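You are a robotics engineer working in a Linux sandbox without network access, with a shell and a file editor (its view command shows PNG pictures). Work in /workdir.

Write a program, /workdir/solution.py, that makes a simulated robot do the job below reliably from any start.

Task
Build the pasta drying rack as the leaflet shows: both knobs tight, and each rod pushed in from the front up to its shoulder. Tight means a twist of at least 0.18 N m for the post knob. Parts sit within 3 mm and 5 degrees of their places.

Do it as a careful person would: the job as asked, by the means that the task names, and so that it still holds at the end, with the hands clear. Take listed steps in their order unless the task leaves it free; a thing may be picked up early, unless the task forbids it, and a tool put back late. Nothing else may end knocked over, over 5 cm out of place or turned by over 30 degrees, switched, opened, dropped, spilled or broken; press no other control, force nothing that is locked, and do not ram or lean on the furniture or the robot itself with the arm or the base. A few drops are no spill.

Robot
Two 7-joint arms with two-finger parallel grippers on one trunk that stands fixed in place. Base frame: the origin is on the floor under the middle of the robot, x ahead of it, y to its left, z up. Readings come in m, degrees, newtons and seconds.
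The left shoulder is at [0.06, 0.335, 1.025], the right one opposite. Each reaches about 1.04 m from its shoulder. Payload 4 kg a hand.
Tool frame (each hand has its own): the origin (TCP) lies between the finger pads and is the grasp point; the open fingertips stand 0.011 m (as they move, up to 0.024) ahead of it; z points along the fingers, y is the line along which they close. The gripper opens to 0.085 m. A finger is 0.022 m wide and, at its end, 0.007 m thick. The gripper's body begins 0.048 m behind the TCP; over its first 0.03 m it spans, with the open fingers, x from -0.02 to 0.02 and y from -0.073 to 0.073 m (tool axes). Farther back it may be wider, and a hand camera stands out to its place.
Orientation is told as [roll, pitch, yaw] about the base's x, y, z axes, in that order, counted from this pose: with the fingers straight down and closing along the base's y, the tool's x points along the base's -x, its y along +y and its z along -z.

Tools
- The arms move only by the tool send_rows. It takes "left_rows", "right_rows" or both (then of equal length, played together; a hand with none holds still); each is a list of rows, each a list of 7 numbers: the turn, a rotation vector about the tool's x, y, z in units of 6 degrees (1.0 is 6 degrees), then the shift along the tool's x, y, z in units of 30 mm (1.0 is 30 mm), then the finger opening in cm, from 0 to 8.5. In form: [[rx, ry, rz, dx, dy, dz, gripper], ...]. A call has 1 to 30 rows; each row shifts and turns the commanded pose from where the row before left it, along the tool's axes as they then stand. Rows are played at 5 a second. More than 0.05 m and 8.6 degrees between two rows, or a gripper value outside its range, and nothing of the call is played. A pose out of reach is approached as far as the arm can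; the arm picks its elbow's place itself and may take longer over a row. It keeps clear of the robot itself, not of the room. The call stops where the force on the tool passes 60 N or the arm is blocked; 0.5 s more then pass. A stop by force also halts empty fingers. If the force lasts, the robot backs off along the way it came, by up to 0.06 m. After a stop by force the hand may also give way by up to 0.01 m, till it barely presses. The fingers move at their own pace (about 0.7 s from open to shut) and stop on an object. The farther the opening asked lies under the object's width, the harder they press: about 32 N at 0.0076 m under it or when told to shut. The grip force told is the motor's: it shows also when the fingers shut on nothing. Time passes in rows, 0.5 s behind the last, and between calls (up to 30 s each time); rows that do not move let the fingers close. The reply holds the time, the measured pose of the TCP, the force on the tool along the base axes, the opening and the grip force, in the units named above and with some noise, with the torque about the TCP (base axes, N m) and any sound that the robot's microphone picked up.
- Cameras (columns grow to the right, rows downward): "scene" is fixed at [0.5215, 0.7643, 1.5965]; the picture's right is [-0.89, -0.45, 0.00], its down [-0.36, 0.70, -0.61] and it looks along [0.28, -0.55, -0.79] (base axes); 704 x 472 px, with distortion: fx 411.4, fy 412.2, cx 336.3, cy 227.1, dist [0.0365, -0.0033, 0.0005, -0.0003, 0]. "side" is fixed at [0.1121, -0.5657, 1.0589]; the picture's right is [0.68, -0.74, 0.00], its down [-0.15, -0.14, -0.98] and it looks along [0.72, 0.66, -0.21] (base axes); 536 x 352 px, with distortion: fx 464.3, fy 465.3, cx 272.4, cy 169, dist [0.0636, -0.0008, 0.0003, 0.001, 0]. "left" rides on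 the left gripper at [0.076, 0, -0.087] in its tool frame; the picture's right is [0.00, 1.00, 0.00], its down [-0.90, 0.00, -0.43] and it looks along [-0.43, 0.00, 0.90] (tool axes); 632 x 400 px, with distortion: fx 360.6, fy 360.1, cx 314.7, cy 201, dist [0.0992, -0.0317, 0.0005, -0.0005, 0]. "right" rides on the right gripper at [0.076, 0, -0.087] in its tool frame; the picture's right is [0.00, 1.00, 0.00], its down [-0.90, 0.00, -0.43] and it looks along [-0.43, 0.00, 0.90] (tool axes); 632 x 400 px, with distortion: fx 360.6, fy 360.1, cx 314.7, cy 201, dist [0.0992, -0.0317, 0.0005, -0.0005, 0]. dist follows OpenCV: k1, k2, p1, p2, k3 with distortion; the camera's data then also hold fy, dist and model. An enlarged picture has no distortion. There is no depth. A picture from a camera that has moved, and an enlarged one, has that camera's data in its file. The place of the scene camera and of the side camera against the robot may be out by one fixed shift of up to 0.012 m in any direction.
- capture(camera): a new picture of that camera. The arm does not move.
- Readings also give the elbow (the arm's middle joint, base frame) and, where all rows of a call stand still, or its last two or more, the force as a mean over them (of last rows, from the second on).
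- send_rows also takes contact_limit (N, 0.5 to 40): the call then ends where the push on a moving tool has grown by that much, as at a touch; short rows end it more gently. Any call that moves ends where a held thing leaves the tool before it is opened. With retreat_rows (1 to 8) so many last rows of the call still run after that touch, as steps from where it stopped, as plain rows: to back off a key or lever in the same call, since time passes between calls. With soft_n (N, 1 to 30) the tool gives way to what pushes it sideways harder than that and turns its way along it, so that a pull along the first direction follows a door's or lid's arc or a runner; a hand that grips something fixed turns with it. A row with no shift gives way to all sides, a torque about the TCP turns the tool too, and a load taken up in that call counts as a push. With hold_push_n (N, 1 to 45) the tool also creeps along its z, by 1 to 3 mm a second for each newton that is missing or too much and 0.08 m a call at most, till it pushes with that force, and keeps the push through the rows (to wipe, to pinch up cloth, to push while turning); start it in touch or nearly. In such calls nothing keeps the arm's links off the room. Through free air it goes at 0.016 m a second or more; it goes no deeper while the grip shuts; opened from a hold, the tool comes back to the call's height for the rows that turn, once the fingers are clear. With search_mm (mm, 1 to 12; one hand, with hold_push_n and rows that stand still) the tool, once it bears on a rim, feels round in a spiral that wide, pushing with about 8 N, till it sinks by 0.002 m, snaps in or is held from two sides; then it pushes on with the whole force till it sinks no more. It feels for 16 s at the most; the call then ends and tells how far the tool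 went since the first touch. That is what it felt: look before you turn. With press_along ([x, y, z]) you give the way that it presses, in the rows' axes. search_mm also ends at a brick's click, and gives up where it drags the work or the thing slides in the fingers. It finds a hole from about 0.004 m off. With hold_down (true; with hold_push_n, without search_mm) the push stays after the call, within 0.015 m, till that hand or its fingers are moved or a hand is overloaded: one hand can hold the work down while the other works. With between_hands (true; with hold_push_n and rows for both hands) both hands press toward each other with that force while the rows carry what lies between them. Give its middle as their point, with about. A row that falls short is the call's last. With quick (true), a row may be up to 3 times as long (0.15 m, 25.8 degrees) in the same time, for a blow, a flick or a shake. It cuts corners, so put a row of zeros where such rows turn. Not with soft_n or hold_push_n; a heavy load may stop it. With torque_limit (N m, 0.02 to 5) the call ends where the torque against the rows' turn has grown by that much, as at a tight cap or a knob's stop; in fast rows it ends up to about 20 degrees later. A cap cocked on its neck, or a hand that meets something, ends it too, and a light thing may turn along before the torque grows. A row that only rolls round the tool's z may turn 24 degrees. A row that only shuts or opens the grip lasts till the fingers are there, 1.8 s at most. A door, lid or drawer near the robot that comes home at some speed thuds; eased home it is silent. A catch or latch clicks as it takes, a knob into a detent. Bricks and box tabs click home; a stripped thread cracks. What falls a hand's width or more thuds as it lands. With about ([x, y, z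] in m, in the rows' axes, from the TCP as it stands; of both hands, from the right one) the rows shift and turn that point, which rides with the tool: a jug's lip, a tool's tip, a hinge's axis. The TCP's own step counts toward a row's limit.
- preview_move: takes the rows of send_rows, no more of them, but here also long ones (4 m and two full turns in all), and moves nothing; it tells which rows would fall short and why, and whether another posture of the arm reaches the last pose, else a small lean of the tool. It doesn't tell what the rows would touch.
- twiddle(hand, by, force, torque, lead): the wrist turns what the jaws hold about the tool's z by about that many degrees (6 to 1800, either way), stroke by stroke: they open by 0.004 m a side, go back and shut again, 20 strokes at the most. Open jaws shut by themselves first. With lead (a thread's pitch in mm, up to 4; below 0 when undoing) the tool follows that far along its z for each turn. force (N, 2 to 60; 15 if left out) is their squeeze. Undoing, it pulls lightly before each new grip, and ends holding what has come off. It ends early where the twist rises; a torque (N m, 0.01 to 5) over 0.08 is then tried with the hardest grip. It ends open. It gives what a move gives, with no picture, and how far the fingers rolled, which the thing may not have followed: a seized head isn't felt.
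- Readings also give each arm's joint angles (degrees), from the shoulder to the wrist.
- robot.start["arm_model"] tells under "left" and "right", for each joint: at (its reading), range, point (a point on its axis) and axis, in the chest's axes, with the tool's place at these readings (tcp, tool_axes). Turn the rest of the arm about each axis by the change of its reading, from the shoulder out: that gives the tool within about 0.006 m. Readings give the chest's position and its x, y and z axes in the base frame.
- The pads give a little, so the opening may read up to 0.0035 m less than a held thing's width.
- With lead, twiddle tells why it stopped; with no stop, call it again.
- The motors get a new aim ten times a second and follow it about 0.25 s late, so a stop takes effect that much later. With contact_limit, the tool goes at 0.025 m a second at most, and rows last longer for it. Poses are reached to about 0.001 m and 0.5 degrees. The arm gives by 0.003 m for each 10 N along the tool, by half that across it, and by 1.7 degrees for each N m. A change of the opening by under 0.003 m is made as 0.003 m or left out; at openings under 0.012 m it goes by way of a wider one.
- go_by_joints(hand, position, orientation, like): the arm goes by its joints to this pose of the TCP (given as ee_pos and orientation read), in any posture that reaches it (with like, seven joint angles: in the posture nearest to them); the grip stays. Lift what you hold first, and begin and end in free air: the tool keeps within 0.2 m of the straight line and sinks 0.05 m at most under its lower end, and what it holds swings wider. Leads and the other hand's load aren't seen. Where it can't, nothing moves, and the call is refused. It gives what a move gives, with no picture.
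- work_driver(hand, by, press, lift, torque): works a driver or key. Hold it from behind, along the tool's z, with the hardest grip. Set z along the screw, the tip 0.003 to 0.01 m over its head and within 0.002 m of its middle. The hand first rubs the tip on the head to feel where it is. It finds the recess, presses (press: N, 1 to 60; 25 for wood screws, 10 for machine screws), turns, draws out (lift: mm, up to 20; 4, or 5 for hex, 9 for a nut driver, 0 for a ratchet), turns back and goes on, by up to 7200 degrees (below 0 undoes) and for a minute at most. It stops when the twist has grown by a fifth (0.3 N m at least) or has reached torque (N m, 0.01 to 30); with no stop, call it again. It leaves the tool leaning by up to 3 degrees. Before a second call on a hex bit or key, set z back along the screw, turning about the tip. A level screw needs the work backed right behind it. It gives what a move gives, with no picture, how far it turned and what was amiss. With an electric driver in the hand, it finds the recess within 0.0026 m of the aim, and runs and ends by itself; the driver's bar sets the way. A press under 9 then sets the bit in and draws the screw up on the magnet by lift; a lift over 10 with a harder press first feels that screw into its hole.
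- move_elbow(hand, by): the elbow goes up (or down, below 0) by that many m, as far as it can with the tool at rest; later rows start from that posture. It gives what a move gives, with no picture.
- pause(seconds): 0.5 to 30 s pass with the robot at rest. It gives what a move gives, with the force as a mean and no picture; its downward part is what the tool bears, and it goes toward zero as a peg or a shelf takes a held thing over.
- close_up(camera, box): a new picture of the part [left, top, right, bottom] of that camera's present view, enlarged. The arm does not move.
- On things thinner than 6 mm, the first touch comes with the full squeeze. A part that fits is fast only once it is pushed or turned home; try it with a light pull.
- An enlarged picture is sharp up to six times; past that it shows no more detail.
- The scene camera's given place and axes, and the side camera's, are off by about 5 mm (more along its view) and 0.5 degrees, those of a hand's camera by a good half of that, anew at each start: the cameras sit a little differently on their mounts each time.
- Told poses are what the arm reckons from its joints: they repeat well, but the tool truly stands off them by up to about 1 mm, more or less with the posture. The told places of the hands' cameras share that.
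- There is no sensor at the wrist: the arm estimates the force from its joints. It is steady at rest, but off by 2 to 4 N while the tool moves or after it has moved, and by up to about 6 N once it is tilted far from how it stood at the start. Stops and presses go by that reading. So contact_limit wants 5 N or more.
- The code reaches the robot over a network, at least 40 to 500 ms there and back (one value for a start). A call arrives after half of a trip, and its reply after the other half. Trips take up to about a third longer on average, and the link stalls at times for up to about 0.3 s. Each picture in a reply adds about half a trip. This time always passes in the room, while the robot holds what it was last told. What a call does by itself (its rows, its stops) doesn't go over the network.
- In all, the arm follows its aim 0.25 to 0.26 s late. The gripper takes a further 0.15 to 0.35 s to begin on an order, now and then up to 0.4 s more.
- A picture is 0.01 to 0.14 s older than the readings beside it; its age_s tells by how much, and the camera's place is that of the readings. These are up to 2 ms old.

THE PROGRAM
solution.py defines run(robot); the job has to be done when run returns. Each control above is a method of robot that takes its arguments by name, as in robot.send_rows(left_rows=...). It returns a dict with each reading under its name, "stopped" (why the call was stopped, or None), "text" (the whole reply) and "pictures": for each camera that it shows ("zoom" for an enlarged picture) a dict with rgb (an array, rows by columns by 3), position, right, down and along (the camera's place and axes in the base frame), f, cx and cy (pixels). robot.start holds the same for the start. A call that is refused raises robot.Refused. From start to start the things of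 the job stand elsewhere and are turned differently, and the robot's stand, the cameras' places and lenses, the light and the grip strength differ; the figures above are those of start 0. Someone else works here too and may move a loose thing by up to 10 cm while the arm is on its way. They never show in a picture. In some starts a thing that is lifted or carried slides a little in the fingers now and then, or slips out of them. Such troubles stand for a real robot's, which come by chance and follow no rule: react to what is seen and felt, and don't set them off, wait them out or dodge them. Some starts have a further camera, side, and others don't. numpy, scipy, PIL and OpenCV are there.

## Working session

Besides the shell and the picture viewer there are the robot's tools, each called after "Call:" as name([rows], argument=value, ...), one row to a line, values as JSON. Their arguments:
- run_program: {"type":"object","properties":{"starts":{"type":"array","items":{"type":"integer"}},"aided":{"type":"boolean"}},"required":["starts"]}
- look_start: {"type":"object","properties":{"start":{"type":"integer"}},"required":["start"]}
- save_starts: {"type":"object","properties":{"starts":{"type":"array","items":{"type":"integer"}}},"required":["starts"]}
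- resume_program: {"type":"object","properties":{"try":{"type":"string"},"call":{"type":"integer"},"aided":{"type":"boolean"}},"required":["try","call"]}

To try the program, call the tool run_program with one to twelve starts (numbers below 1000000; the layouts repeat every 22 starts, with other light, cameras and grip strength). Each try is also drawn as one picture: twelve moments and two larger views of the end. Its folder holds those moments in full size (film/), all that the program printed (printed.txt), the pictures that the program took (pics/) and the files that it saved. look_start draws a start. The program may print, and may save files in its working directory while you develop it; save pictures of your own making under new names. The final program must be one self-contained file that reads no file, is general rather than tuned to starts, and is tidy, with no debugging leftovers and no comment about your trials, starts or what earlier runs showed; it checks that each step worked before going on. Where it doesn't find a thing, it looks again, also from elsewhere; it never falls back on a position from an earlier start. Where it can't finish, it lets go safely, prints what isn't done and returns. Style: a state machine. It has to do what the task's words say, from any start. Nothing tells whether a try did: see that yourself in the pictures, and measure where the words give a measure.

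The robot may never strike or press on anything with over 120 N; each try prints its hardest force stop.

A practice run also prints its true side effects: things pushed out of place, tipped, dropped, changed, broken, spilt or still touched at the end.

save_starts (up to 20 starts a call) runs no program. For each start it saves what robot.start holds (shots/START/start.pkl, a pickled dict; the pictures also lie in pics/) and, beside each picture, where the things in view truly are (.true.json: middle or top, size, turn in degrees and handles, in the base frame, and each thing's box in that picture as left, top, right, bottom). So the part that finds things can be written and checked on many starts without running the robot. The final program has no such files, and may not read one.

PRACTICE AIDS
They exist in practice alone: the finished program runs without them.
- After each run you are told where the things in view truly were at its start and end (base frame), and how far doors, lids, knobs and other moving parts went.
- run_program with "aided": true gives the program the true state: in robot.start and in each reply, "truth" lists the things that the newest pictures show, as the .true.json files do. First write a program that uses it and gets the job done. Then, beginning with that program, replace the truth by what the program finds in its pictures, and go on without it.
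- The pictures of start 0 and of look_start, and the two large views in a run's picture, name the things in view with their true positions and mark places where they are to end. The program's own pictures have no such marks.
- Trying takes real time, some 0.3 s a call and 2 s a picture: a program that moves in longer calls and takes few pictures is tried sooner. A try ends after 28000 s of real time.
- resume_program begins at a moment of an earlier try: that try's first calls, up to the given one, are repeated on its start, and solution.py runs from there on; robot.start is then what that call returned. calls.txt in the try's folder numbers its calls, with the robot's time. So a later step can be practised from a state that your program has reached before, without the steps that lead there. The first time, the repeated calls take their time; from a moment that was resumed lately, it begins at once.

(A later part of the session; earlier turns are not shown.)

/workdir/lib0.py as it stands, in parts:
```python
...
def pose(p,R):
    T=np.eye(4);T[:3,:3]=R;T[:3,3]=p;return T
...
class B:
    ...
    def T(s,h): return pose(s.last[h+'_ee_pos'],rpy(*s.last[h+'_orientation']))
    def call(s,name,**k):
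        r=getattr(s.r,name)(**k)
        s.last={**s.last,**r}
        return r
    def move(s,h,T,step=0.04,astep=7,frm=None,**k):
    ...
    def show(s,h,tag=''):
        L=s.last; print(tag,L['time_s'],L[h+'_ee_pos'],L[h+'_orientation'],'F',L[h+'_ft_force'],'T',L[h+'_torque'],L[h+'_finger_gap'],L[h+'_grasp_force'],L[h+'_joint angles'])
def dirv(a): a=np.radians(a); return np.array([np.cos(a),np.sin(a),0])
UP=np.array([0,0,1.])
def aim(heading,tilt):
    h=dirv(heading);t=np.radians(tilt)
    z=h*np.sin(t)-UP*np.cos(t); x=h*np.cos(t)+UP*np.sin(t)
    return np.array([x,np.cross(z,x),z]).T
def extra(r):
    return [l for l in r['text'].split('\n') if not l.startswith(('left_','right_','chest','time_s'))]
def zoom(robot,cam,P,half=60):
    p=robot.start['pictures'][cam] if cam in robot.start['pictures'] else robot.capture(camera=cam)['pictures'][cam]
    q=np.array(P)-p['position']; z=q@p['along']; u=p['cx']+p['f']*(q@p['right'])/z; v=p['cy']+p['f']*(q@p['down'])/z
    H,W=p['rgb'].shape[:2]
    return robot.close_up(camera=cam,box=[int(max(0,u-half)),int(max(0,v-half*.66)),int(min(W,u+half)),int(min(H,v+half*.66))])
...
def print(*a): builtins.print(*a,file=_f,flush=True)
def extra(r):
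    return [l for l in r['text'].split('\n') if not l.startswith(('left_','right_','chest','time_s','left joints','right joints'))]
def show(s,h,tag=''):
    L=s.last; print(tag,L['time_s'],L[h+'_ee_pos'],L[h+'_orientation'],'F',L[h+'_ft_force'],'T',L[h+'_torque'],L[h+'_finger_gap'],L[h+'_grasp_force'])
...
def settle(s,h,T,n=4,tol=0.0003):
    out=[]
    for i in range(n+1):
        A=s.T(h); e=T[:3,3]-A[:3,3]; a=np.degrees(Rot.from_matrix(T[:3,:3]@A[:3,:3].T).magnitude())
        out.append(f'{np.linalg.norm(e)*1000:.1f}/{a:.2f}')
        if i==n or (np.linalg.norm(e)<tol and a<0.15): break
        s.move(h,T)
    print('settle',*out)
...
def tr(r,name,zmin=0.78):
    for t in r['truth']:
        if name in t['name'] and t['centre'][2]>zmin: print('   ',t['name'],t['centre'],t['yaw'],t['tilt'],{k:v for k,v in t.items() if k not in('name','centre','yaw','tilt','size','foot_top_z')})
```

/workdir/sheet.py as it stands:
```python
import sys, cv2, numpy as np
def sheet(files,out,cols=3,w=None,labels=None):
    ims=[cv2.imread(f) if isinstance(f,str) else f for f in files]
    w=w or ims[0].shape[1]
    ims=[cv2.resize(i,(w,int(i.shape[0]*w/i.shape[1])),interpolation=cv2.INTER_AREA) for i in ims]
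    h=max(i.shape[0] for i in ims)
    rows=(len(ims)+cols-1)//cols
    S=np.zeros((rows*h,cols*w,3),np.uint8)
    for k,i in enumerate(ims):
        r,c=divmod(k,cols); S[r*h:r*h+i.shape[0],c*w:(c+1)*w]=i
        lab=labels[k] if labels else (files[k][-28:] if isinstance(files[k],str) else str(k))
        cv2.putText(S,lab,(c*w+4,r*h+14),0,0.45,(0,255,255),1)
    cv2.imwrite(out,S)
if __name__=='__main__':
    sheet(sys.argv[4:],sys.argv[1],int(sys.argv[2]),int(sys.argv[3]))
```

```bash
cd /workdir; d=$(ls -d runs/* | tail -1); ls $d; cat $d/log.txt; tail -12 $d/calls.txt | tr '\n' ';'
```

```text
calls.txt
film
film.png
log.txt
pics
printed.txt
solution.py
settle 0.7/0.47 0.6/0.36 0.8/0.42 0.5/0.22 0.6/0.20
shut 16.9 [0.564, 0.3829, 0.7666] [0.0, -19.8, 177.0] F [1.0, -1.6, 1.3] T [-0.07, 0.31, 0.01] 0.0239 25.1
settle 1.2/0.28 1.0/0.38 0.8/0.41 0.9/0.14 1.1/0.32
0 28.7 [0.6445, -0.1501, 0.8995] [0.2, 70.1, 175.5] F [0.5, 1.8, 1.4] T [0.02, 0.15, -0.16] 0.0239 24.6
-0.004 29.9 [0.6447, -0.1497, 0.8951] [0.0, 70.1, 175.4] F [0.8, 1.9, 0.4] T [0.15, 0.06, -0.18] 0.0239 25.2
-0.008 31.2 [0.6447, -0.1498, 0.8915] [0.1, 70.1, 175.4] F [1.5, 1.7, 2.1] T [0.17, 0.29, -0.12] 0.0239 24.5
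-0.012 32.5 [0.6443, -0.1496, 0.8865] [0.0, 70.0, 175.4] F [0.8, 2.5, 2.5] T [0.3, 0.27, -0.09] 0.0239 25.1
-0.016 33.8 [0.6447, -0.1495, 0.8831] [0.5, 69.8, 175.8] F [0.4, 1.3, 2.2] T [0.17, 0.28, 0.06] 0.0239 24.6
-0.02 35.1 [0.6441, -0.1497, 0.8788] [0.2, 69.9, 175.6] F [1.7, 1.7, 2.1] T [0.21, 0.3, -0.01] 0.0239 25.2
-0.022 36.3 [0.6442, -0.1496, 0.8787] [0.3, 69.9, 175.7] F [0.5, 2.1, 6.1] T [0.23, 0.29, -0.03] 0.0239 24.6
-0.024 37.6 [0.644, -0.1495, 0.8787] [0.5, 70.0, 175.8] F [-0.4, 2.7, 8.7] T [0.21, 0.29, -0.09] 0.0239 25.1
-0.026 38.8 [0.6441, -0.1495, 0.8786] [0.6, 70.1, 175.9] F [-1.5, 3.2, 10.6] T [0.22, 0.23, -0.03] 0.0239 24.5
open 40.5 [0.6441, -0.1496, 0.8787] [0.5, 70.0, 175.8] F [0.7, 0.9, 3.1] T [0.04, 0.26, -0.07] 0.0504 0.1
    rack post [0.657, -0.151, 0.873] -95.0 0 {}
settle 1.8/0.14 0.9/0.43 0.6/0.22 0.3/0.22 0.5/0.31
shut 59.5 [0.627, 0.3099, 0.7664] [0.0, -20.0, -174.0] F [0.3, 0.5, -1.6] T [-0.06, 0.26, -0.05] 0.0239 24.3
settle 0.5/0.11 0.3/0.27 0.5/0.42 0.3/0.32 0.4/0.28
0 71.7 [0.6693, 0.1295, 0.8998] [-0.6, 70.1, 174.5] F [0.6, 1.9, 0.4] T [0.06, -0.06, -0.16] 0.0239 24.7
-0.004 72.9 [0.6691, 0.1293, 0.8963] [-0.6, 70.1, 174.6] F [-0.2, 1.8, 0.5] T [0.07, -0.04, -0.08] 0.0239 25.0
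-0.008 74.2 [0.6691, 0.1296, 0.8922] [-0.6, 70.1, 174.6] F [0.3, 1.5, 0.8] T [0.05, 0.08, -0.1] 0.0239 25.0
-0.012 75.4 [0.6689, 0.1295, 0.8878] [-0.6, 70.1, 174.6] F [0.9, 2.0, 1.7] T [0.04, 0.26, -0.21] 0.0239 25.1
-0.016 76.7 [0.6687, 0.1296, 0.8837] [-0.5, 70.1, 174.6] F [0.4, 2.4, 1.2] T [0.0, 0.2, -0.28] 0.0239 24.9
-0.02 77.9 [0.6689, 0.1295, 0.8801] [-0.5, 70.1, 174.6] F [-0.2, 2.0, 1.1] T [0.04, 0.14, -0.27] 0.0239 25.3
-0.022 79.2 [0.6689, 0.1297, 0.8782] [-0.6, 70.1, 174.6] F [0.0, 2.2, 1.9] T [0.06, 0.08, -0.31] 0.0239 24.9
-0.024 80.4 [0.6687, 0.1298, 0.8782] [-0.3, 70.2, 174.9] F [-1.1, 2.3, 5.2] T [0.04, 0.09, -0.29] 0.0239 24.9
-0.026 81.7 [0.6686, 0.13, 0.8781] [-0.1, 70.3, 175.1] F [-1.2, 2.1, 8.3] T [-0.01, 0.11, -0.25] 0.0239 25.2
open 83.6 [0.6686, 0.13, 0.8781] [-0.1, 70.3, 175.1] F [0.1, 1.7, 2.0] T [0.07, 0.09, -0.27] 0.0504 0.0
    rack post [0.682, 0.129, 0.873] -95.0 0 {}
    rack post [0.657, -0.151, 0.873] -95.0 0 {}
settle 0.2/0.22 0.7/0.25 0.7/0.61 0.5/0.25 0.5/0.25
shut 97.4 [0.6118, 0.2507, 0.7678] [0.1, 0.1, 179.9] F [0.0, 0.1, 0.0] T [-0.04, -0.14, 0.14] 0.0299 24.4
 99.7 [0.6125, 0.2504, 1.059] [-0.1, -0.1, -180.0] F [-0.1, -1.4, -2.9] T [0.24, 0.0, 0.06] 0.0299 24.8
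settle 69.7/23.00 69.5/23.00 69.6/23.00 69.6/23.00 69.6/23.00
 107.5 [0.6546, 0.0534, 1.0525] [-0.3, 0.3, 108.1] F [0.1, 0.7, -3.0] T [-0.2, 0.04, 0.05] 0.0299 24.9
[ 0.67  -0.011  1.027] [26.1, 61.5, 56.6, 1.8, 124.1, -117.1, -132.5]
    rack post [0.682, 0.129, 0.873] -95.0 0 {}
    rack post [0.657, -0.151, 0.873] -95.0 0 {}
    cross beam [0.655, 0.052, 1.038] -72.0 0 {}
    leaflet [0.921, 0.059, 0.873] -99.0 0 {}
60 93.7 s send_rows;61 94.6 s send_rows;62 95.4 s send_rows;63 97.4 s send_rows;64 99.7 s send_rows;65 102.8 s send_rows;66 104.1 s send_rows;67 104.9 s send_rows;68 105.8 s send_rows;69 106.6 s send_rows;70 107.5 s send_rows;71 107.7 s close_up;
```

```bash
cd /workdir; sed -n 55,60p runs/007_start8/calls.txt | tr '\n' ';'; cat lib0.py > solution.py; cat >> solution.py <<'E'
def down(b,h,d,v=-UP,**k):
    r=b.call('send_rows',**{h+'_rows':[[0,0,0,*(b.T(h)[:3,:3].T@v*d/0.03),b.grip[h]]]+[[0]*6+[b.grip[h]]]*2},**k);b.show(h)
    if extra(r):print(extra(r))
def run(robot):
    b=B(robot);L='left';b.grip[L]=5;Rr='right'
    C=np.array([0.6697,-0.011,0.77])
    g=np.array([0.612,0.251,0.754]);R=aim(0,40);off=-0.014*R[:,2]
    b.move(L,pose(g+off+0.1*UP,R)); b.move(L,pose(g+off,R),step=0.01); b.settle(L,pose(g+off,R),1)
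    b.g(L,0);b.show(L,'shut');robot.capture(camera=L)
    b.move(L,pose(g+off+0.29*UP,R));b.show(L)
    R2=aim(-95.1,40);top=C+UP*(0.229+0.014)-0.014*R2[:,2]
    b.move(L,pose(top+UP*0.03,R2));b.move(L,pose(top+UP*0.004,R2),step=0.01);b.settle(L,pose(top+UP*0.004,R2),2);b.show(L);print(top,b.last['left_joint angles'])
    tr(zoom(robot,'side',top,100),'');robot.capture(camera=L)
    for d in (4,3,3,10,10,10,3,3): down(b,L,d/1000)
    b.g(L,6);tr(zoom(robot,'side',top,100),'')
    b.move(L,pose(top+UP*0.05,R2))
    b.move(L,pose([0.53,0.2,1.0],aim(-60,0)))
    g=np.array([0.549,0.13,0.74]);R=aim(-60,0);b.grip[L]=5
    b.move(L,pose(g+0.1*UP,R)); b.move(L,pose(g+0.038*UP,R),step=0.01); b.settle(L,pose(g+0.038*UP,R),1)
    b.g(L,0);b.show(L,'shut');robot.capture(camera=L);zoom(robot,'side',g,45)
    b.move(L,pose(g+0.32*UP,R));b.show(L)
    s=C+0.14*dirv(85.1)+UP*0.229
    b.move(L,pose(s+0.05*UP,R));b.move(L,pose(s+0.041*UP,R));b.settle(L,pose(s+0.041*UP,R),2);b.show(L);print(s,b.last['left_joint angles'])
    tr(zoom(robot,'side',s,45),'knob')
    for d in (3,2,2,2): down(b,L,d/1000)
    tr(zoom(robot,'side',s,45),'knob')
    for i in range(4):
        r=b.call('twiddle',hand=L,by=1800,force=15,torque=0.25,lead=1.25);b.show(L,'tw');print(extra(r),r['stopped'])
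        tr(zoom(robot,'side',s,45),'knob')
E
```

```text
55 85.2 s send_rows;56 87.7 s send_rows;57 89.4 s send_rows;58 92.0 s send_rows;59 92.9 s send_rows;60 93.7 s send_rows;
```

Call:
resume_program(try="007_start8", call=57, aided=true)

```text
start 8: the program ran to its end; ended at 337 s after 58 calls; force stops 0; side effects: none; picture: runs/008_start8/film.png
truly, at the start (base frame, m): pasta rack foot middle [0.67, -0.011, 0.755], turned -95.0 degrees; rack post middle [0.622, 0.309, 0.752], turned -84.0 degrees; rack post middle [0.559, 0.384, 0.752], turned -93.0 degrees; cross beam middle [0.612, 0.251, 0.754], turned 0.0 degrees; drying rod middle [0.524, -0.234, 0.764], turned -90.0 degrees; drying rod middle [0.525, -0.27, 0.764], turned -90.0 degrees; drying rod middle [0.525, -0.306, 0.764], turned -90.0 degrees; drying rod middle [0.525, -0.342, 0.764], turned -90.0 degrees; drying rod middle [0.525, -0.378, 0.764], turned -90.0 degrees; drying rod middle [0.594, -0.526, 0.747], turned 140.0 degrees; post knob middle [0.549, 0.13, 0.757], turned -117.0 degrees; post knob middle [0.51, 0.029, 0.757], turned 5.0 degrees; rod rest middle [0.52, -0.323, 0.752], turned -90.0 degrees; leaflet middle [0.921, 0.059, 0.873], turned -99.0 degrees
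truly, at the end (base frame, m): pasta rack foot middle [0.67, -0.011, 0.755], turned -95.0 degrees; rack post middle [0.682, 0.129, 0.873], turned -98.0 degrees; rack post middle [0.658, -0.151, 0.873], turned -95.0 degrees; cross beam middle [0.67, -0.012, 0.974], turned -95.0 degrees; drying rod middle [0.524, -0.234, 0.764], turned -90.0 degrees; drying rod middle [0.525, -0.27, 0.764], turned -90.0 degrees; drying rod middle [0.525, -0.306, 0.764], turned -90.0 degrees; drying rod middle [0.525, -0.342, 0.764], turned -90.0 degrees; drying rod middle [0.525, -0.378, 0.764], turned -90.0 degrees; drying rod middle [0.594, -0.526, 0.747], turned 140.0 degrees; post knob middle [0.682, 0.129, 1.005], turned -131.0 degrees; post knob middle [0.51, 0.029, 0.757], turned 5.0 degrees; leaflet middle [0.921, 0.059, 0.873], turned -99.0 degrees; rod rest middle [0.52, -0.323, 0.752], turned -90.0 degrees
```

```bash
cd /workdir; d=$(ls -d runs/* | tail -1); cat $d/log.txt; tail -14 $d/calls.txt | tr '\n' ';'; python3 sheet.py v/a.png 4 420 $(ls $d/pics/*.png | grep -v 000_ | tail -12)
```

```text
settle 1.6/0.19 0.9/0.19
shut 96.8 [0.6036, 0.2502, 0.7653] [0.0, 40.2, 179.8] F [-0.3, 0.4, 1.4] T [-0.13, -0.11, 0.03] 0.0299 25.0
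 100.1 [0.6046, 0.2499, 1.0542] [-0.1, 40.0, -179.7] F [-1.9, 1.2, -0.5] T [-0.16, -0.19, 0.06] 0.0299 24.5
settle 1.0/0.32 1.0/0.22 1.9/0.14
 108.0 [0.6707, -0.0023, 1.0259] [0.1, 40.1, 84.9] F [0.4, 0.9, -2.3] T [-0.25, 0.1, 0.13] 0.0299 24.7
[ 0.67049996 -0.0020366   1.02372462] [26.4, 55.1, 45.8, 43.9, 104.2, -96.2, -84.0]
    rack post [0.682, 0.129, 0.873] -95.0 0 {}
    rack post [0.657, -0.151, 0.873] -95.0 0 {}
    cross beam [0.669, -0.012, 1.016] -95.0 0 {}
    leaflet [0.921, 0.059, 0.873] -99.0 0 {}
 109.9 [0.6703, -0.0022, 1.0229] [0.0, 40.1, 85.1] F [1.1, 1.2, -2.2] T [-0.2, 0.09, -0.04] 0.0299 24.8
 111.2 [0.6702, -0.0024, 1.0194] [0.0, 40.0, 85.1] F [0.3, 0.9, -1.6] T [-0.19, 0.03, 0.07] 0.0299 24.6
 112.4 [0.6707, -0.0023, 1.0171] [0.0, 40.0, 85.1] F [0.6, 0.7, -1.6] T [-0.15, 0.07, 0.06] 0.0299 25.3
 113.7 [0.6705, -0.0026, 1.0133] [-0.6, 40.3, 84.7] F [1.1, 1.0, 6.6] T [-0.07, 0.06, -0.11] 0.0299 25.0
 115.0 [0.6703, -0.0023, 1.0131] [-1.4, 40.8, 84.0] F [1.7, 2.0, 18.2] T [-0.26, 0.04, -0.13] 0.0299 25.4
 116.2 [0.6712, 0.0007, 0.9996] [-0.9, 40.8, 84.6] F [1.9, 4.2, 12.5] T [-0.27, 0.17, -0.02] 0.0299 25.1
 117.6 [0.6717, 0.0007, 0.9996] [-1.0, 40.8, 84.5] F [1.2, 3.9, 16.3] T [-0.21, 0.15, -0.05] 0.0299 24.9
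 118.8 [0.6715, 0.0008, 0.9994] [-1.4, 40.9, 84.2] F [1.0, 4.2, 19.5] T [-0.19, 0.19, -0.03] 0.0299 24.6
    rack post [0.682, 0.128, 0.873] -95.0 0 {}
    rack post [0.657, -0.15, 0.873] -95.0 0 {}
    cross beam [0.67, -0.011, 0.974] -95.0 0 {}
    leaflet [0.921, 0.059, 0.873] -99.0 0 {}
settle 0.7/0.22 0.6/0.58
shut 131.4 [0.5487, 0.1295, 0.7778] [0.3, 0.3, 119.6] F [0.8, -0.4, 0.0] T [-0.07, 0.11, 0.12] 0.0296 24.5
 134.6 [0.5492, 0.1291, 1.0608] [-0.2, -0.2, 120.0] F [-0.3, -0.6, -1.2] T [-0.02, -0.01, -0.01] 0.0291 24.6
settle 0.6/0.10 0.3/0.10 0.3/0.10
 139.1 [0.6818, 0.1282, 1.04] [0.0, -0.1, 120.0] F [-0.8, 0.6, -1.1] T [-0.15, -0.1, 0.1] 0.0291 24.6
[0.68165837 0.12848834 0.999     ] [25.0, 59.5, 62.2, 15.3, 124.4, -112.6, -130.4]
    post knob [0.682, 0.128, 1.02] -114.0 0 {}
 140.8 [0.682, 0.1289, 1.0369] [0.0, -0.1, 120.0] F [0.3, 0.9, -1.3] T [-0.19, -0.01, 0.1] 0.0291 24.8
 142.0 [0.6821, 0.1287, 1.0346] [0.0, -0.1, 120.0] F [0.3, 1.3, -0.7] T [-0.25, 0.02, 0.05] 0.0291 24.8
 143.3 [0.682, 0.129, 1.0335] [0.0, -0.1, 120.0] F [-0.1, 0.0, 1.2] T [-0.07, -0.05, 0.09] 0.0291 24.9
 144.5 [0.6815, 0.1292, 1.0335] [-0.1, 0.0, 120.0] F [-0.1, 0.2, 4.6] T [-0.11, -0.04, 0.08] 0.0291 24.8
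    post knob [0.681, 0.129, 1.013] -114.0 0 {}
tw 210.1 [0.6826, 0.1273, 1.0312] [-0.6, 0.2, -159.9] F [-0.4, -0.2, -0.1] T [0.01, -0.06, 0.05] 0.0439 0.1
['fingers rolled: 1000.0', 'strokes: 6'] None
    post knob [0.682, 0.128, 1.01] -32.0 0 {}
tw 270.1 [0.6836, 0.1273, 1.0287] [0.4, 0.4, -160.3] F [-0.3, 0.7, -1.5] T [-0.2, -0.06, -0.02] 0.0439 0.1
['fingers rolled: 720.0', 'strokes: 5'] None
    post knob [0.682, 0.128, 1.007] -32.0 0 {}
tw 324.0 [0.682, 0.1295, 1.0278] [0.3, -0.9, -26.0] F [0.6, -1.0, -0.1] T [0.02, -0.02, 0.04] 0.0439 0.0
['fingers rolled: 450.0', 'strokes: 5', 'stopped: the twist at the wrist rose to the torque asked for'] the twist at the wrist rose to the torque asked for
    post knob [0.682, 0.129, 1.005] -129.0 0 {}
tw 336.8 [0.6821, 0.1297, 1.0276] [0.2, -0.9, -30.9] F [-0.5, -0.1, 0.4] T [-0.03, -0.01, 0.05] 0.0432 0.1
['fingers rolled: 2.0', 'strokes: 2', 'stopped: the twist at the wrist rose to the torque asked for'] the twist at the wrist rose to the torque asked for
    post knob [0.682, 0.129, 1.005] -131.0 0 {}
102 144.7 s capture;103 144.9 s close_up;104 210.1 s twiddle;105 210.2 s capture;106 210.5 s close_up;107 270.1 s twiddle;108 270.3 s capture;109 270.5 s close_up;110 324.0 s twiddle;111 324.2 s capture;112 324.5 s close_up;113 336.8 s twiddle;114 336.9 s capture;115 337.2 s close_up;
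```

View /workdir/v/a.png

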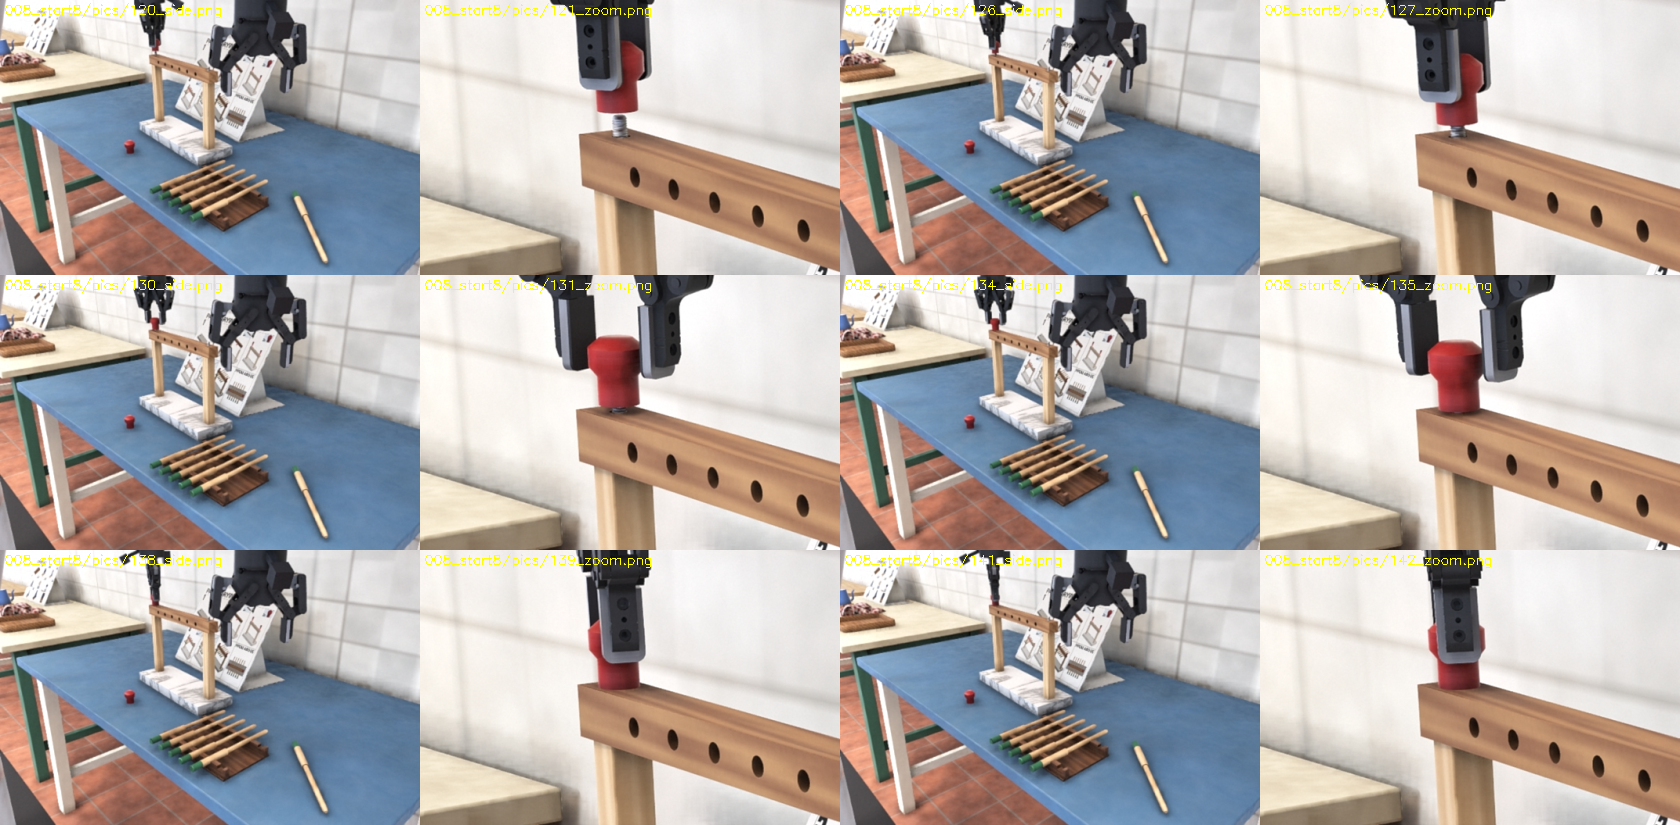

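```bash
cd /workdir; cat >> lib0.py <<'E'
def down(b,h,d,v=-UP,**k):
    r=b.call('send_rows',**{h+'_rows':[[0,0,0,*(b.T(h)[:3,:3].T@v*d/0.03),b.grip[h]]]+[[0]*6+[b.grip[h]]]*2},**k);b.show(h)
    if extra(r):print(extra(r))
E
cat lib0.py > solution.py; cat >> solution.py <<'E'
def run(robot):
    b=B(robot);L='left';b.grip[L]=5
    T=b.T(L);T[2,3]+=0.02;b.move(L,T);b.move(L,pose([0.6,0.2,1.08],T[:3,:3]));b.move(L,pose([0.5,0.45,1.1],T[:3,:3]))
    L='right'
    C=np.array([0.6697,-0.011,0.77])
    b.move(L,pose([0.5,-0.1,1.0],aim(-60,0)))
    g=np.array([0.51,0.029,0.74]);R=aim(30,0);b.grip[L]=5
    b.move(L,pose(g+0.1*UP,R)); b.move(L,pose(g+0.038*UP,R),step=0.01); b.settle(L,pose(g+0.038*UP,R),1)
    b.g(L,0);b.show(L,'shut');robot.capture(camera=L)
    b.move(L,pose(g+0.32*UP,R));b.show(L)
    s=C-0.14*dirv(85.1)+UP*0.229
    b.move(L,pose(s+0.05*UP,R));b.move(L,pose(s+0.041*UP,R));b.settle(L,pose(s+0.041*UP,R),1);b.show(L);print(s,b.last['right_joint angles'])
    for d in (3,4,2): down(b,L,d/1000)
    for i in range(4):
        r=b.call('twiddle',hand=L,by=1800,force=15,torque=0.25,lead=1.25);b.show(L,'tw');print(extra(r),r['stopped'])
        if r['stopped']:break
    T=b.T(L);T[2,3]+=0.03;b.move(L,T)
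    b.call('go_by_joints',hand=L,position=[0.47,-0.27,1.08],orientation=[0,0,180],like=[0,25,0,80,0,80,0]);print(b.last['right_joint angles'])
    for y,k in ((-0.234,0.1),(-0.27,0.02)):
        g=np.array([0.524-0.07,y,0.764]);R=aim(0,45);off=-0.014*R[:,2];b.grip[L]=2.6
        b.move(L,pose(g+off+0.2*UP,R));b.move(L,pose(g+off+0.05*UP,R)); b.move(L,pose(g+off+0.003*UP,R),step=0.01,contact_limit=8);b.show(L)
        b.g(L,0);b.show(L,'shut');robot.capture(camera=L);zoom(robot,'side',g,60)
        rel=b.T(L)[:3,3]-g
        b.move(L,pose(g+off+0.21*UP,R));b.show(L)
        hole=np.array([0.67,-0.0115,0.974])+k*dirv(85.1)-0.015*dirv(-4.9);n=dirv(-4.9);R2=aim(-4.9,45)
        p=hole-n*0.185+rel
        b.move(L,pose(p-n*0.004,R2));b.settle(L,pose(p-n*0.004,R2),1)
        tr(zoom(robot,'side',hole,45),'rod');robot.capture(camera=L)
        for d in (8,5,10,20,20,20,20,20,5,3,3,3,3,3,3,3): down(b,L,d/1000,n)
        tr(zoom(robot,'side',hole,60),'')
        b.g(L,3);tr(robot.capture(camera='scene'),'rod');robot.capture(camera=L)
        T=b.T(L);T[2,3]+=0.04;T[0,3]-=0.04;b.move(L,T)
        b.move(L,pose([0.45,-0.2,1.02],R))
E
```

```text
(no output)
```

Call:
resume_program(try="008_start8", call=113, aided=true)

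```text
start 8: the program ran to its end; ended at 639 s after 93 calls; force stops 0; side effects: none; picture: runs/009_start8/film.png
truly, at the start (base frame, m): pasta rack foot middle [0.67, -0.011, 0.755], turned -95.0 degrees; rack post middle [0.622, 0.309, 0.752], turned -84.0 degrees; rack post middle [0.559, 0.384, 0.752], turned -93.0 degrees; cross beam middle [0.612, 0.251, 0.754], turned 0.0 degrees; drying rod middle [0.524, -0.234, 0.764], turned -90.0 degrees; drying rod middle [0.525, -0.27, 0.764], turned -90.0 degrees; drying rod middle [0.525, -0.306, 0.764], turned -90.0 degrees; drying rod middle [0.525, -0.342, 0.764], turned -90.0 degrees; drying rod middle [0.525, -0.378, 0.764], turned -90.0 degrees; drying rod middle [0.594, -0.526, 0.747], turned 140.0 degrees; post knob middle [0.549, 0.13, 0.757], turned -117.0 degrees; post knob middle [0.51, 0.029, 0.757], turned 5.0 degrees; rod rest middle [0.52, -0.323, 0.752], turned -90.0 degrees; leaflet middle [0.921, 0.059, 0.873], turned -99.0 degrees
truly, at the end (base frame, m): pasta rack foot middle [0.67, -0.011, 0.755], turned -95.0 degrees; rack post middle [0.682, 0.129, 0.874], turned -99.0 degrees; rack post middle [0.657, -0.15, 0.874], turned -98.0 degrees; cross beam middle [0.669, -0.011, 0.974], turned -95.0 degrees; drying rod middle [0.524, -0.234, 0.764], turned -90.0 degrees; drying rod middle [0.525, -0.27, 0.764], turned -90.0 degrees; drying rod middle [0.525, -0.306, 0.764], turned -90.0 degrees; drying rod middle [0.525, -0.342, 0.764], turned -90.0 degrees; drying rod middle [0.525, -0.378, 0.764], turned -90.0 degrees; drying rod middle [0.594, -0.526, 0.747], turned 140.0 degrees; post knob middle [0.682, 0.128, 1.005], turned -133.0 degrees; post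 knob middle [0.657, -0.15, 1.005], turned -7.0 degrees; rod rest middle [0.52, -0.323, 0.752], turned -90.0 degrees
```

```bash
cd /workdir; d=$(ls -d runs/* | tail -1); cat $d/log.txt; grep -n go_by $d/calls.txt; python3 sheet.py v/a.png 4 420 $(ls $d/pics/*.png | grep -v 000_ | grep -v side| grep -v scene | tail -13 | head -8)
```

```text
settle 1.1/0.22 1.2/0.14
shut 355.1 [0.5096, 0.0295, 0.7789] [0.0, -0.1, -150.1] F [0.1, -1.2, -0.1] T [0.21, -0.15, -0.01] 0.0291 25.2
 358.4 [0.5099, 0.0287, 1.0594] [0.0, 0.1, -149.6] F [-1.0, -0.8, -2.2] T [0.13, -0.45, -0.02] 0.0291 24.6
settle 0.8/0.58 1.4/0.51
 362.8 [0.6583, -0.1502, 1.0413] [-0.1, -0.5, -150.0] F [-1.5, 0.0, 0.2] T [0.0, -0.48, -0.11] 0.0291 24.9
[ 0.65774163 -0.15048834  0.999     ] [16.5, 48.9, -0.4, 32.1, 0.4, 99.5, 13.3]
 364.0 [0.6587, -0.1503, 1.0375] [-0.1, -0.5, -150.0] F [-1.9, 0.6, -0.3] T [-0.11, -0.56, 0.12] 0.0291 24.8
 365.3 [0.6583, -0.1503, 1.0343] [-0.1, -0.5, -150.0] F [-0.6, -1.8, 2.1] T [0.22, -0.31, 0.21] 0.0291 24.7
 366.5 [0.6582, -0.1504, 1.0343] [-0.1, -0.4, -150.0] F [-0.9, -1.8, 5.4] T [0.19, -0.29, 0.2] 0.0291 24.5
tw 429.8 [0.6579, -0.1501, 1.032] [0.4, -0.5, 30.7] F [0.7, -1.7, -0.6] T [0.19, -0.14, 0.01] 0.0439 0.0
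['fingers rolled: 900.0', 'strokes: 6'] None
tw 489.7 [0.6567, -0.15, 1.0304] [-0.5, -0.2, 30.9] F [-0.8, -1.7, 0.6] T [0.27, -0.19, -0.02] 0.0432 0.0
['fingers rolled: 720.0', 'strokes: 5'] None
tw 552.6 [0.6572, -0.1498, 1.0285] [1.1, 0.9, -160.6] F [1.1, -0.2, 0.1] T [0.05, -0.11, 0.12] 0.0439 0.1
['fingers rolled: 541.0', 'strokes: 6', 'stopped: the twist at the wrist rose to the torque asked for'] the twist at the wrist rose to the torque asked for
[4.6, 14.4, -4.5, 83.5, 1.0, 82.2, -9.1]
 562.7 [0.4448, -0.2341, 0.9446] [0.1, 45.0, 179.8] F [1.9, 1.1, 0.6] T [0.08, 0.03, -0.24] 0.026 0.1
shut 564.2 [0.4441, -0.2333, 0.9444] [0.1, 45.0, 179.9] F [0.6, 1.3, 0.8] T [0.07, -0.07, -0.3] 0.0 20.1
 566.2 [0.4441, -0.2342, 0.9843] [0.1, 45.0, -179.7] F [0.9, 0.3, -1.3] T [0.12, -0.24, -0.2] 0.0 20.3
settle 1.0/0.25 1.0/0.47
 571.9 [0.4738, 0.1059, 1.1551] [-0.6, 45.2, 174.5] F [1.6, 2.1, 1.0] T [-0.08, 0.14, -0.39] 0.0 20.0
 573.1 [0.4787, 0.1049, 1.1555] [-0.6, 45.2, 174.5] F [0.4, 0.7, -0.2] T [0.04, -0.18, -0.24] 0.0 20.2
 574.4 [0.4885, 0.1038, 1.155] [-0.4, 45.2, 174.5] F [1.1, 0.0, 0.4] T [0.12, 0.0, -0.19] 0.0 20.1
 575.6 [0.509, 0.1023, 1.155] [-0.4, 45.2, 174.5] F [0.7, 0.7, 1.2] T [0.21, 0.15, -0.15] 0.0 19.6
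 576.9 [0.5288, 0.1005, 1.1552] [-0.4, 45.2, 174.5] F [0.7, -0.6, -0.1] T [0.3, -0.15, -0.16] 0.0 20.0
 578.1 [0.5485, 0.0986, 1.1551] [-0.4, 45.2, 174.5] F [0.5, 1.2, -0.1] T [0.02, -0.33, -0.34] 0.0 19.7
 579.4 [0.5687, 0.0972, 1.1555] [-0.5, 45.2, 174.5] F [-0.2, -0.1, 1.5] T [0.18, -0.2, -0.32] 0.0 20.1
 580.6 [0.5884, 0.0954, 1.1555] [-0.4, 45.2, 174.5] F [1.8, 1.3, 0.8] T [0.0, 0.04, -0.49] 0.0 19.8
 581.9 [0.5932, 0.0947, 1.155] [-0.4, 45.2, 174.5] F [0.3, -0.4, 0.7] T [-0.01, -0.12, -0.24] 0.0 20.4
 583.2 [0.5961, 0.0948, 1.1549] [-0.4, 45.2, 174.5] F [-0.3, 2.0, -0.4] T [-0.21, -0.22, -0.36] 0.0 20.6
 584.5 [0.5992, 0.0949, 1.1551] [-0.4, 45.2, 174.5] F [0.7, 0.8, -0.3] T [-0.05, -0.14, -0.26] 0.0 20.7
 585.7 [0.6023, 0.0942, 1.1555] [-0.4, 45.2, 174.5] F [0.8, 1.7, -0.5] T [0.0, -0.12, -0.32] 0.0 20.8
 586.9 [0.6054, 0.0946, 1.1552] [-0.4, 45.2, 174.5] F [0.5, 1.1, 0.3] T [0.1, -0.1, -0.29] 0.0 20.3
 588.2 [0.6078, 0.0938, 1.1555] [-0.4, 45.2, 174.5] F [0.8, 0.5, 0.2] T [0.21, -0.19, -0.08] 0.0 19.7
 589.5 [0.6113, 0.0938, 1.1554] [-0.4, 45.2, 174.5] F [0.7, 0.2, 1.4] T [0.14, -0.11, -0.13] 0.0 19.9
 590.7 [0.6139, 0.0939, 1.1556] [-0.4, 45.2, 174.5] F [2.1, 0.0, -0.6] T [0.24, -0.04, -0.16] 0.0 20.2
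    rack post [0.682, 0.129, 0.874] -99.0 0 {}
    rack post [0.657, -0.15, 0.874] -98.0 0 {}
    cross beam [0.669, -0.011, 0.974] -95.0 0 {}
    post knob [0.682, 0.128, 1.005] -133.0 0 {}
    post knob [0.657, -0.15, 1.005] -7.0 0 {}
    leaflet [0.921, 0.059, 0.873] -99.0 0 {}
 601.0 [0.4453, -0.2693, 0.9598] [-0.2, 44.6, 179.9] F [1.0, 1.2, 0.4] T [-0.08, -0.17, -0.14] 0.026 0.1
shut 602.5 [0.445, -0.2696, 0.9597] [-0.2, 44.7, 179.9] F [1.3, 1.2, 0.1] T [-0.09, -0.15, -0.15] 0.0 19.8
 604.2 [0.4436, -0.2699, 0.9843] [0.3, 45.1, 180.0] F [1.6, 2.6, -0.1] T [-0.02, -0.04, -0.44] 0.0 20.2
settle 1.0/0.14 0.5/0.14
 614.4 [0.4671, 0.0256, 1.1699] [-0.1, 45.1, 175.1] F [0.9, 1.8, -0.6] T [0.05, -0.1, -0.41] 0.0 20.4
 615.6 [0.4721, 0.025, 1.1701] [-0.1, 45.1, 175.1] F [0.2, 0.5, -0.4] T [0.16, -0.18, -0.32] 0.0 20.6
 616.9 [0.4822, 0.0242, 1.1694] [-0.1, 45.1, 175.1] F [1.0, 1.5, 0.5] T [-0.04, -0.03, -0.52] 0.0 20.3
 618.1 [0.5022, 0.0231, 1.1693] [-0.1, 45.1, 175.1] F [0.8, 0.9, 1.0] T [0.07, 0.03, -0.26] 0.0 20.2
 619.4 [0.5222, 0.0206, 1.1701] [-0.1, 45.1, 175.1] F [0.5, 0.0, 1.6] T [0.17, -0.03, -0.26] 0.0 19.5
 620.6 [0.5418, 0.0195, 1.1696] [-0.2, 45.1, 175.0] F [1.9, 1.3, 0.4] T [0.0, -0.11, -0.26] 0.0 20.3
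 621.9 [0.5621, 0.0178, 1.1697] [-0.1, 45.1, 175.1] F [1.3, 0.6, 0.8] T [0.1, -0.1, -0.21] 0.0 19.9
 623.2 [0.5817, 0.0158, 1.1693] [-0.2, 45.1, 175.0] F [1.1, 2.3, 0.6] T [-0.18, 0.0, -0.44] 0.0 20.3
 624.4 [0.5873, 0.0156, 1.1687] [-0.1, 45.1, 175.1] F [0.1, 0.9, 0.3] T [0.06, -0.02, -0.32] 0.0 19.9
 625.7 [0.5893, 0.0153, 1.1688] [-0.1, 45.1, 175.1] F [1.3, 1.3, -0.5] T [-0.01, -0.12, -0.39] 0.0 19.8
 627.0 [0.5928, 0.0149, 1.1692] [-0.1, 45.1, 175.1] F [1.1, 1.0, -0.7] T [0.05, -0.24, -0.24] 0.0 19.9
 628.2 [0.5957, 0.0151, 1.1694] [-0.1, 45.1, 175.1] F [0.0, 1.1, -1.5] T [0.05, -0.32, -0.32] 0.0 20.1
 629.5 [0.5988, 0.0147, 1.1687] [-0.1, 45.1, 175.1] F [0.8, 1.3, 0.0] T [0.02, -0.24, -0.27] 0.0 19.4
 630.7 [0.6014, 0.0143, 1.1691] [-0.1, 45.1, 175.1] F [0.5, -0.3, 0.5] T [0.18, -0.14, -0.23] 0.0 19.9
 632.0 [0.6045, 0.0143, 1.1694] [-0.1, 45.1, 175.1] F [1.0, 1.3, 0.8] T [-0.03, 0.04, -0.4] 0.0 20.2
 633.2 [0.6075, 0.0146, 1.169] [-0.1, 45.1, 175.1] F [0.1, 0.5, -0.7] T [0.03, -0.21, -0.23] 0.0 20.4
    rack post [0.682, 0.129, 0.874] -99.0 0 {}
    rack post [0.657, -0.15, 0.874] -98.0 0 {}
    cross beam [0.669, -0.011, 0.974] -95.0 0 {}
    post knob [0.682, 0.128, 1.005] -133.0 0 {}
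    post knob [0.657, -0.15, 1.005] -7.0 0 {}
134:134 557.1 s go_by_joints
```

View /workdir/v/a.png

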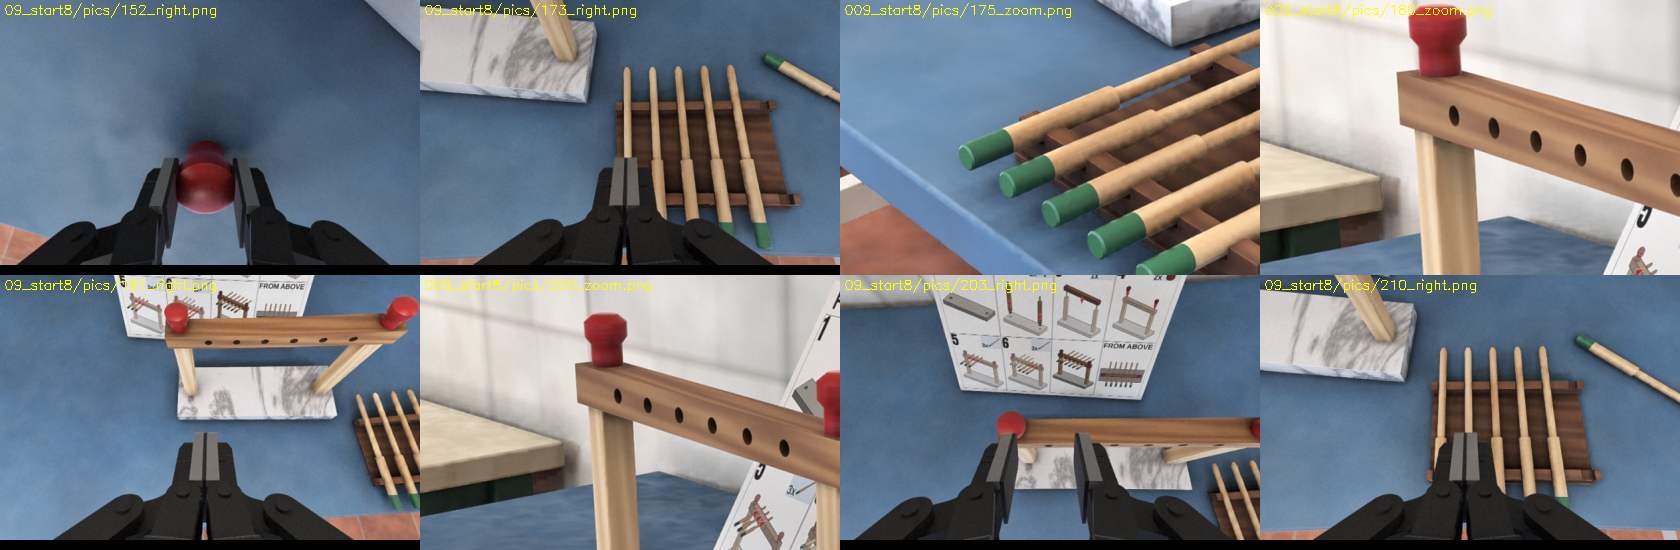

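```bash
cd /workdir; cat lib0.py > solution.py; cat >> solution.py <<'E'
def run(robot):
    b=B(robot);L='right'
    for y,k in ((-0.234,0.02),):
        g=np.array([0.524-0.042,y,0.764]);R=aim(0,20);off=-0.014*R[:,2];b.grip[L]=2.6
        b.move(L,pose(g+off+0.2*UP,R));b.move(L,pose(g+off+0.05*UP,R)); r=b.move(L,pose(g+off+0.002*UP,R),step=0.01,contact_limit=8);b.show(L);print(extra(r))
        b.g(L,0);b.show(L,'shut');robot.capture(camera=L);zoom(robot,'side',g,60)
        rel=b.T(L)[:3,3]-g
        b.move(L,pose(g+off+0.21*UP,R))
        hole=np.array([0.6693,-0.011,0.974])+k*dirv(85.1)-0.015*dirv(-4.9);n=dirv(-4.9);R2=aim(-4.9,20)
        p=hole-n*0.157+rel
        b.move(L,pose(p-n*0.004,R2));b.settle(L,pose(p-n*0.004,R2),1)
        tr(zoom(robot,'side',hole,45),'rod');robot.capture(camera=L)
        for d in (8,5,10,20,40,40,8,3,3,3,3,3,3): down(b,L,d/1000,n)
        tr(zoom(robot,'side',hole,60),'')
        b.g(L,3);tr(robot.capture(camera='scene'),'');robot.capture(camera=L)
        T=b.T(L);T[2,3]+=0.04;T[0,3]-=0.04;b.move(L,T)
        zoom(robot,'side',hole,45);zoom(robot,'scene',hole,58)
E
```

```text
(no output)
```

Call:
resume_program(try="009_start8", call=134, aided=true)

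```text
start 8: the program ran to its end; ended at 594 s after 36 calls; force stops 0; side effects: none; picture: runs/010_start8/film.png
truly, at the start (base frame, m): pasta rack foot middle [0.67, -0.011, 0.755], turned -95.0 degrees; rack post middle [0.622, 0.309, 0.752], turned -84.0 degrees; rack post middle [0.559, 0.384, 0.752], turned -93.0 degrees; cross beam middle [0.612, 0.251, 0.754], turned 0.0 degrees; drying rod middle [0.524, -0.234, 0.764], turned -90.0 degrees; drying rod middle [0.525, -0.27, 0.764], turned -90.0 degrees; drying rod middle [0.525, -0.306, 0.764], turned -90.0 degrees; drying rod middle [0.525, -0.342, 0.764], turned -90.0 degrees; drying rod middle [0.525, -0.378, 0.764], turned -90.0 degrees; drying rod middle [0.594, -0.526, 0.747], turned 140.0 degrees; post knob middle [0.549, 0.13, 0.757], turned -117.0 degrees; post knob middle [0.51, 0.029, 0.757], turned 5.0 degrees; rod rest middle [0.52, -0.323, 0.752], turned -90.0 degrees; leaflet middle [0.921, 0.059, 0.873], turned -99.0 degrees
truly, at the end (base frame, m): pasta rack foot middle [0.67, -0.011, 0.755], turned -95.0 degrees; rack post middle [0.682, 0.129, 0.874], turned -99.0 degrees; rack post middle [0.657, -0.15, 0.874], turned -99.0 degrees; cross beam middle [0.669, -0.011, 0.974], turned -95.0 degrees; drying rod middle [0.676, 0.009, 0.974], turned -94.0 degrees; drying rod middle [0.525, -0.27, 0.764], turned -90.0 degrees; drying rod middle [0.525, -0.306, 0.764], turned -90.0 degrees; drying rod middle [0.525, -0.342, 0.764], turned -90.0 degrees; drying rod middle [0.525, -0.378, 0.764], turned -90.0 degrees; drying rod middle [0.594, -0.526, 0.747], turned 140.0 degrees; post knob middle [0.682, 0.129, 1.005], turned -133.0 degrees; post knob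 middle [0.657, -0.15, 1.006], turned -11.0 degrees; leaflet middle [0.921, 0.059, 0.873], turned -99.0 degrees; rod rest middle [0.52, -0.323, 0.752], turned -90.0 degrees
```

```bash
cd /workdir; d=$(ls -d runs/* | tail -1); grep -v -e knob -e leafl $d/log.txt; python3 sheet.py v/a.png 4 420 $(ls $d/pics/*.png | grep -v 000_ | grep -v side| grep -v scene | tail -8)
```

```text
 563.1 [0.4777, -0.2335, 0.7793] [0.3, 20.2, -179.6] F [0.1, -0.7, 0.2] T [0.27, -0.11, 0.09] 0.026 0.2
[]
shut 564.6 [0.4777, -0.2334, 0.7795] [0.3, 20.2, 179.9] F [0.2, 0.7, 0.8] T [0.04, -0.26, 0.1] 0.0135 24.9
settle 1.1/0.27 0.6/0.19
    drying rod [0.537, 0.021, 0.973] -94.0 8 {}
 573.9 [0.4993, 0.0237, 0.9903] [-0.1, 20.1, 175.2] F [-0.6, -0.8, -0.6] T [0.21, -0.2, -0.1] 0.0135 24.6
 575.2 [0.504, 0.0229, 0.9902] [-0.1, 20.1, 175.2] F [-0.1, 0.5, 0.1] T [-0.07, -0.16, -0.22] 0.0135 24.5
 576.5 [0.5137, 0.0222, 0.9904] [-0.1, 20.1, 175.2] F [-1.2, -1.0, 0.1] T [0.23, -0.31, -0.09] 0.0135 24.8
 577.7 [0.5339, 0.0205, 0.9896] [-0.1, 20.1, 175.2] F [0.0, -0.6, 0.9] T [0.25, -0.19, -0.12] 0.0135 25.0
 579.0 [0.5743, 0.0171, 0.9899] [0.2, 20.1, 174.9] F [0.0, -1.0, -0.5] T [0.15, -0.25, -0.14] 0.0135 24.9
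 580.3 [0.6141, 0.0136, 0.9903] [0.2, 20.1, 175.0] F [1.0, -1.1, -0.5] T [0.16, -0.09, -0.01] 0.0135 24.8
 581.5 [0.6217, 0.0129, 0.9907] [0.2, 20.1, 175.0] F [0.1, 0.1, 0.8] T [0.04, -0.03, 0.05] 0.0135 25.4
 582.8 [0.6247, 0.0127, 0.9903] [0.2, 20.1, 175.0] F [-0.4, 0.8, -0.8] T [-0.12, -0.06, -0.03] 0.0135 25.2
 584.0 [0.6275, 0.0122, 0.9906] [0.2, 20.1, 175.0] F [-0.5, 0.6, -0.7] T [-0.14, 0.02, -0.18] 0.0135 24.5
 585.3 [0.6305, 0.0126, 0.9904] [0.2, 20.1, 175.0] F [-0.9, 0.7, -0.8] T [-0.08, -0.1, -0.03] 0.0135 24.8
 586.5 [0.6329, 0.0123, 0.9907] [0.1, 20.0, 175.0] F [-2.1, 0.2, -1.4] T [0.03, -0.02, 0.03] 0.0135 24.8
 587.8 [0.6352, 0.0119, 0.9905] [0.2, 19.8, 175.0] F [-4.5, -0.3, -2.1] T [0.19, -0.16, 0.05] 0.0135 24.1
 589.0 [0.6367, 0.012, 0.991] [0.2, 19.7, 175.0] F [-5.8, -0.2, -0.6] T [0.14, -0.18, 0.02] 0.0135 25.2
    rack post [0.685, 0.128, 0.874] -99.0 2 {}
    rack post [0.661, -0.151, 0.874] -99.0 2 {}
    cross beam [0.676, -0.012, 0.974] -95.0 2 {}
    drying rod [0.683, 0.008, 0.974] -95.0 8 {}
    rack post [0.682, 0.129, 0.874] -99.0 0 {}
    rack post [0.657, -0.15, 0.874] -99.0 0 {}
    cross beam [0.669, -0.011, 0.974] -95.0 0 {}
    drying rod [0.676, 0.009, 0.974] -94.0 9 {}
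```

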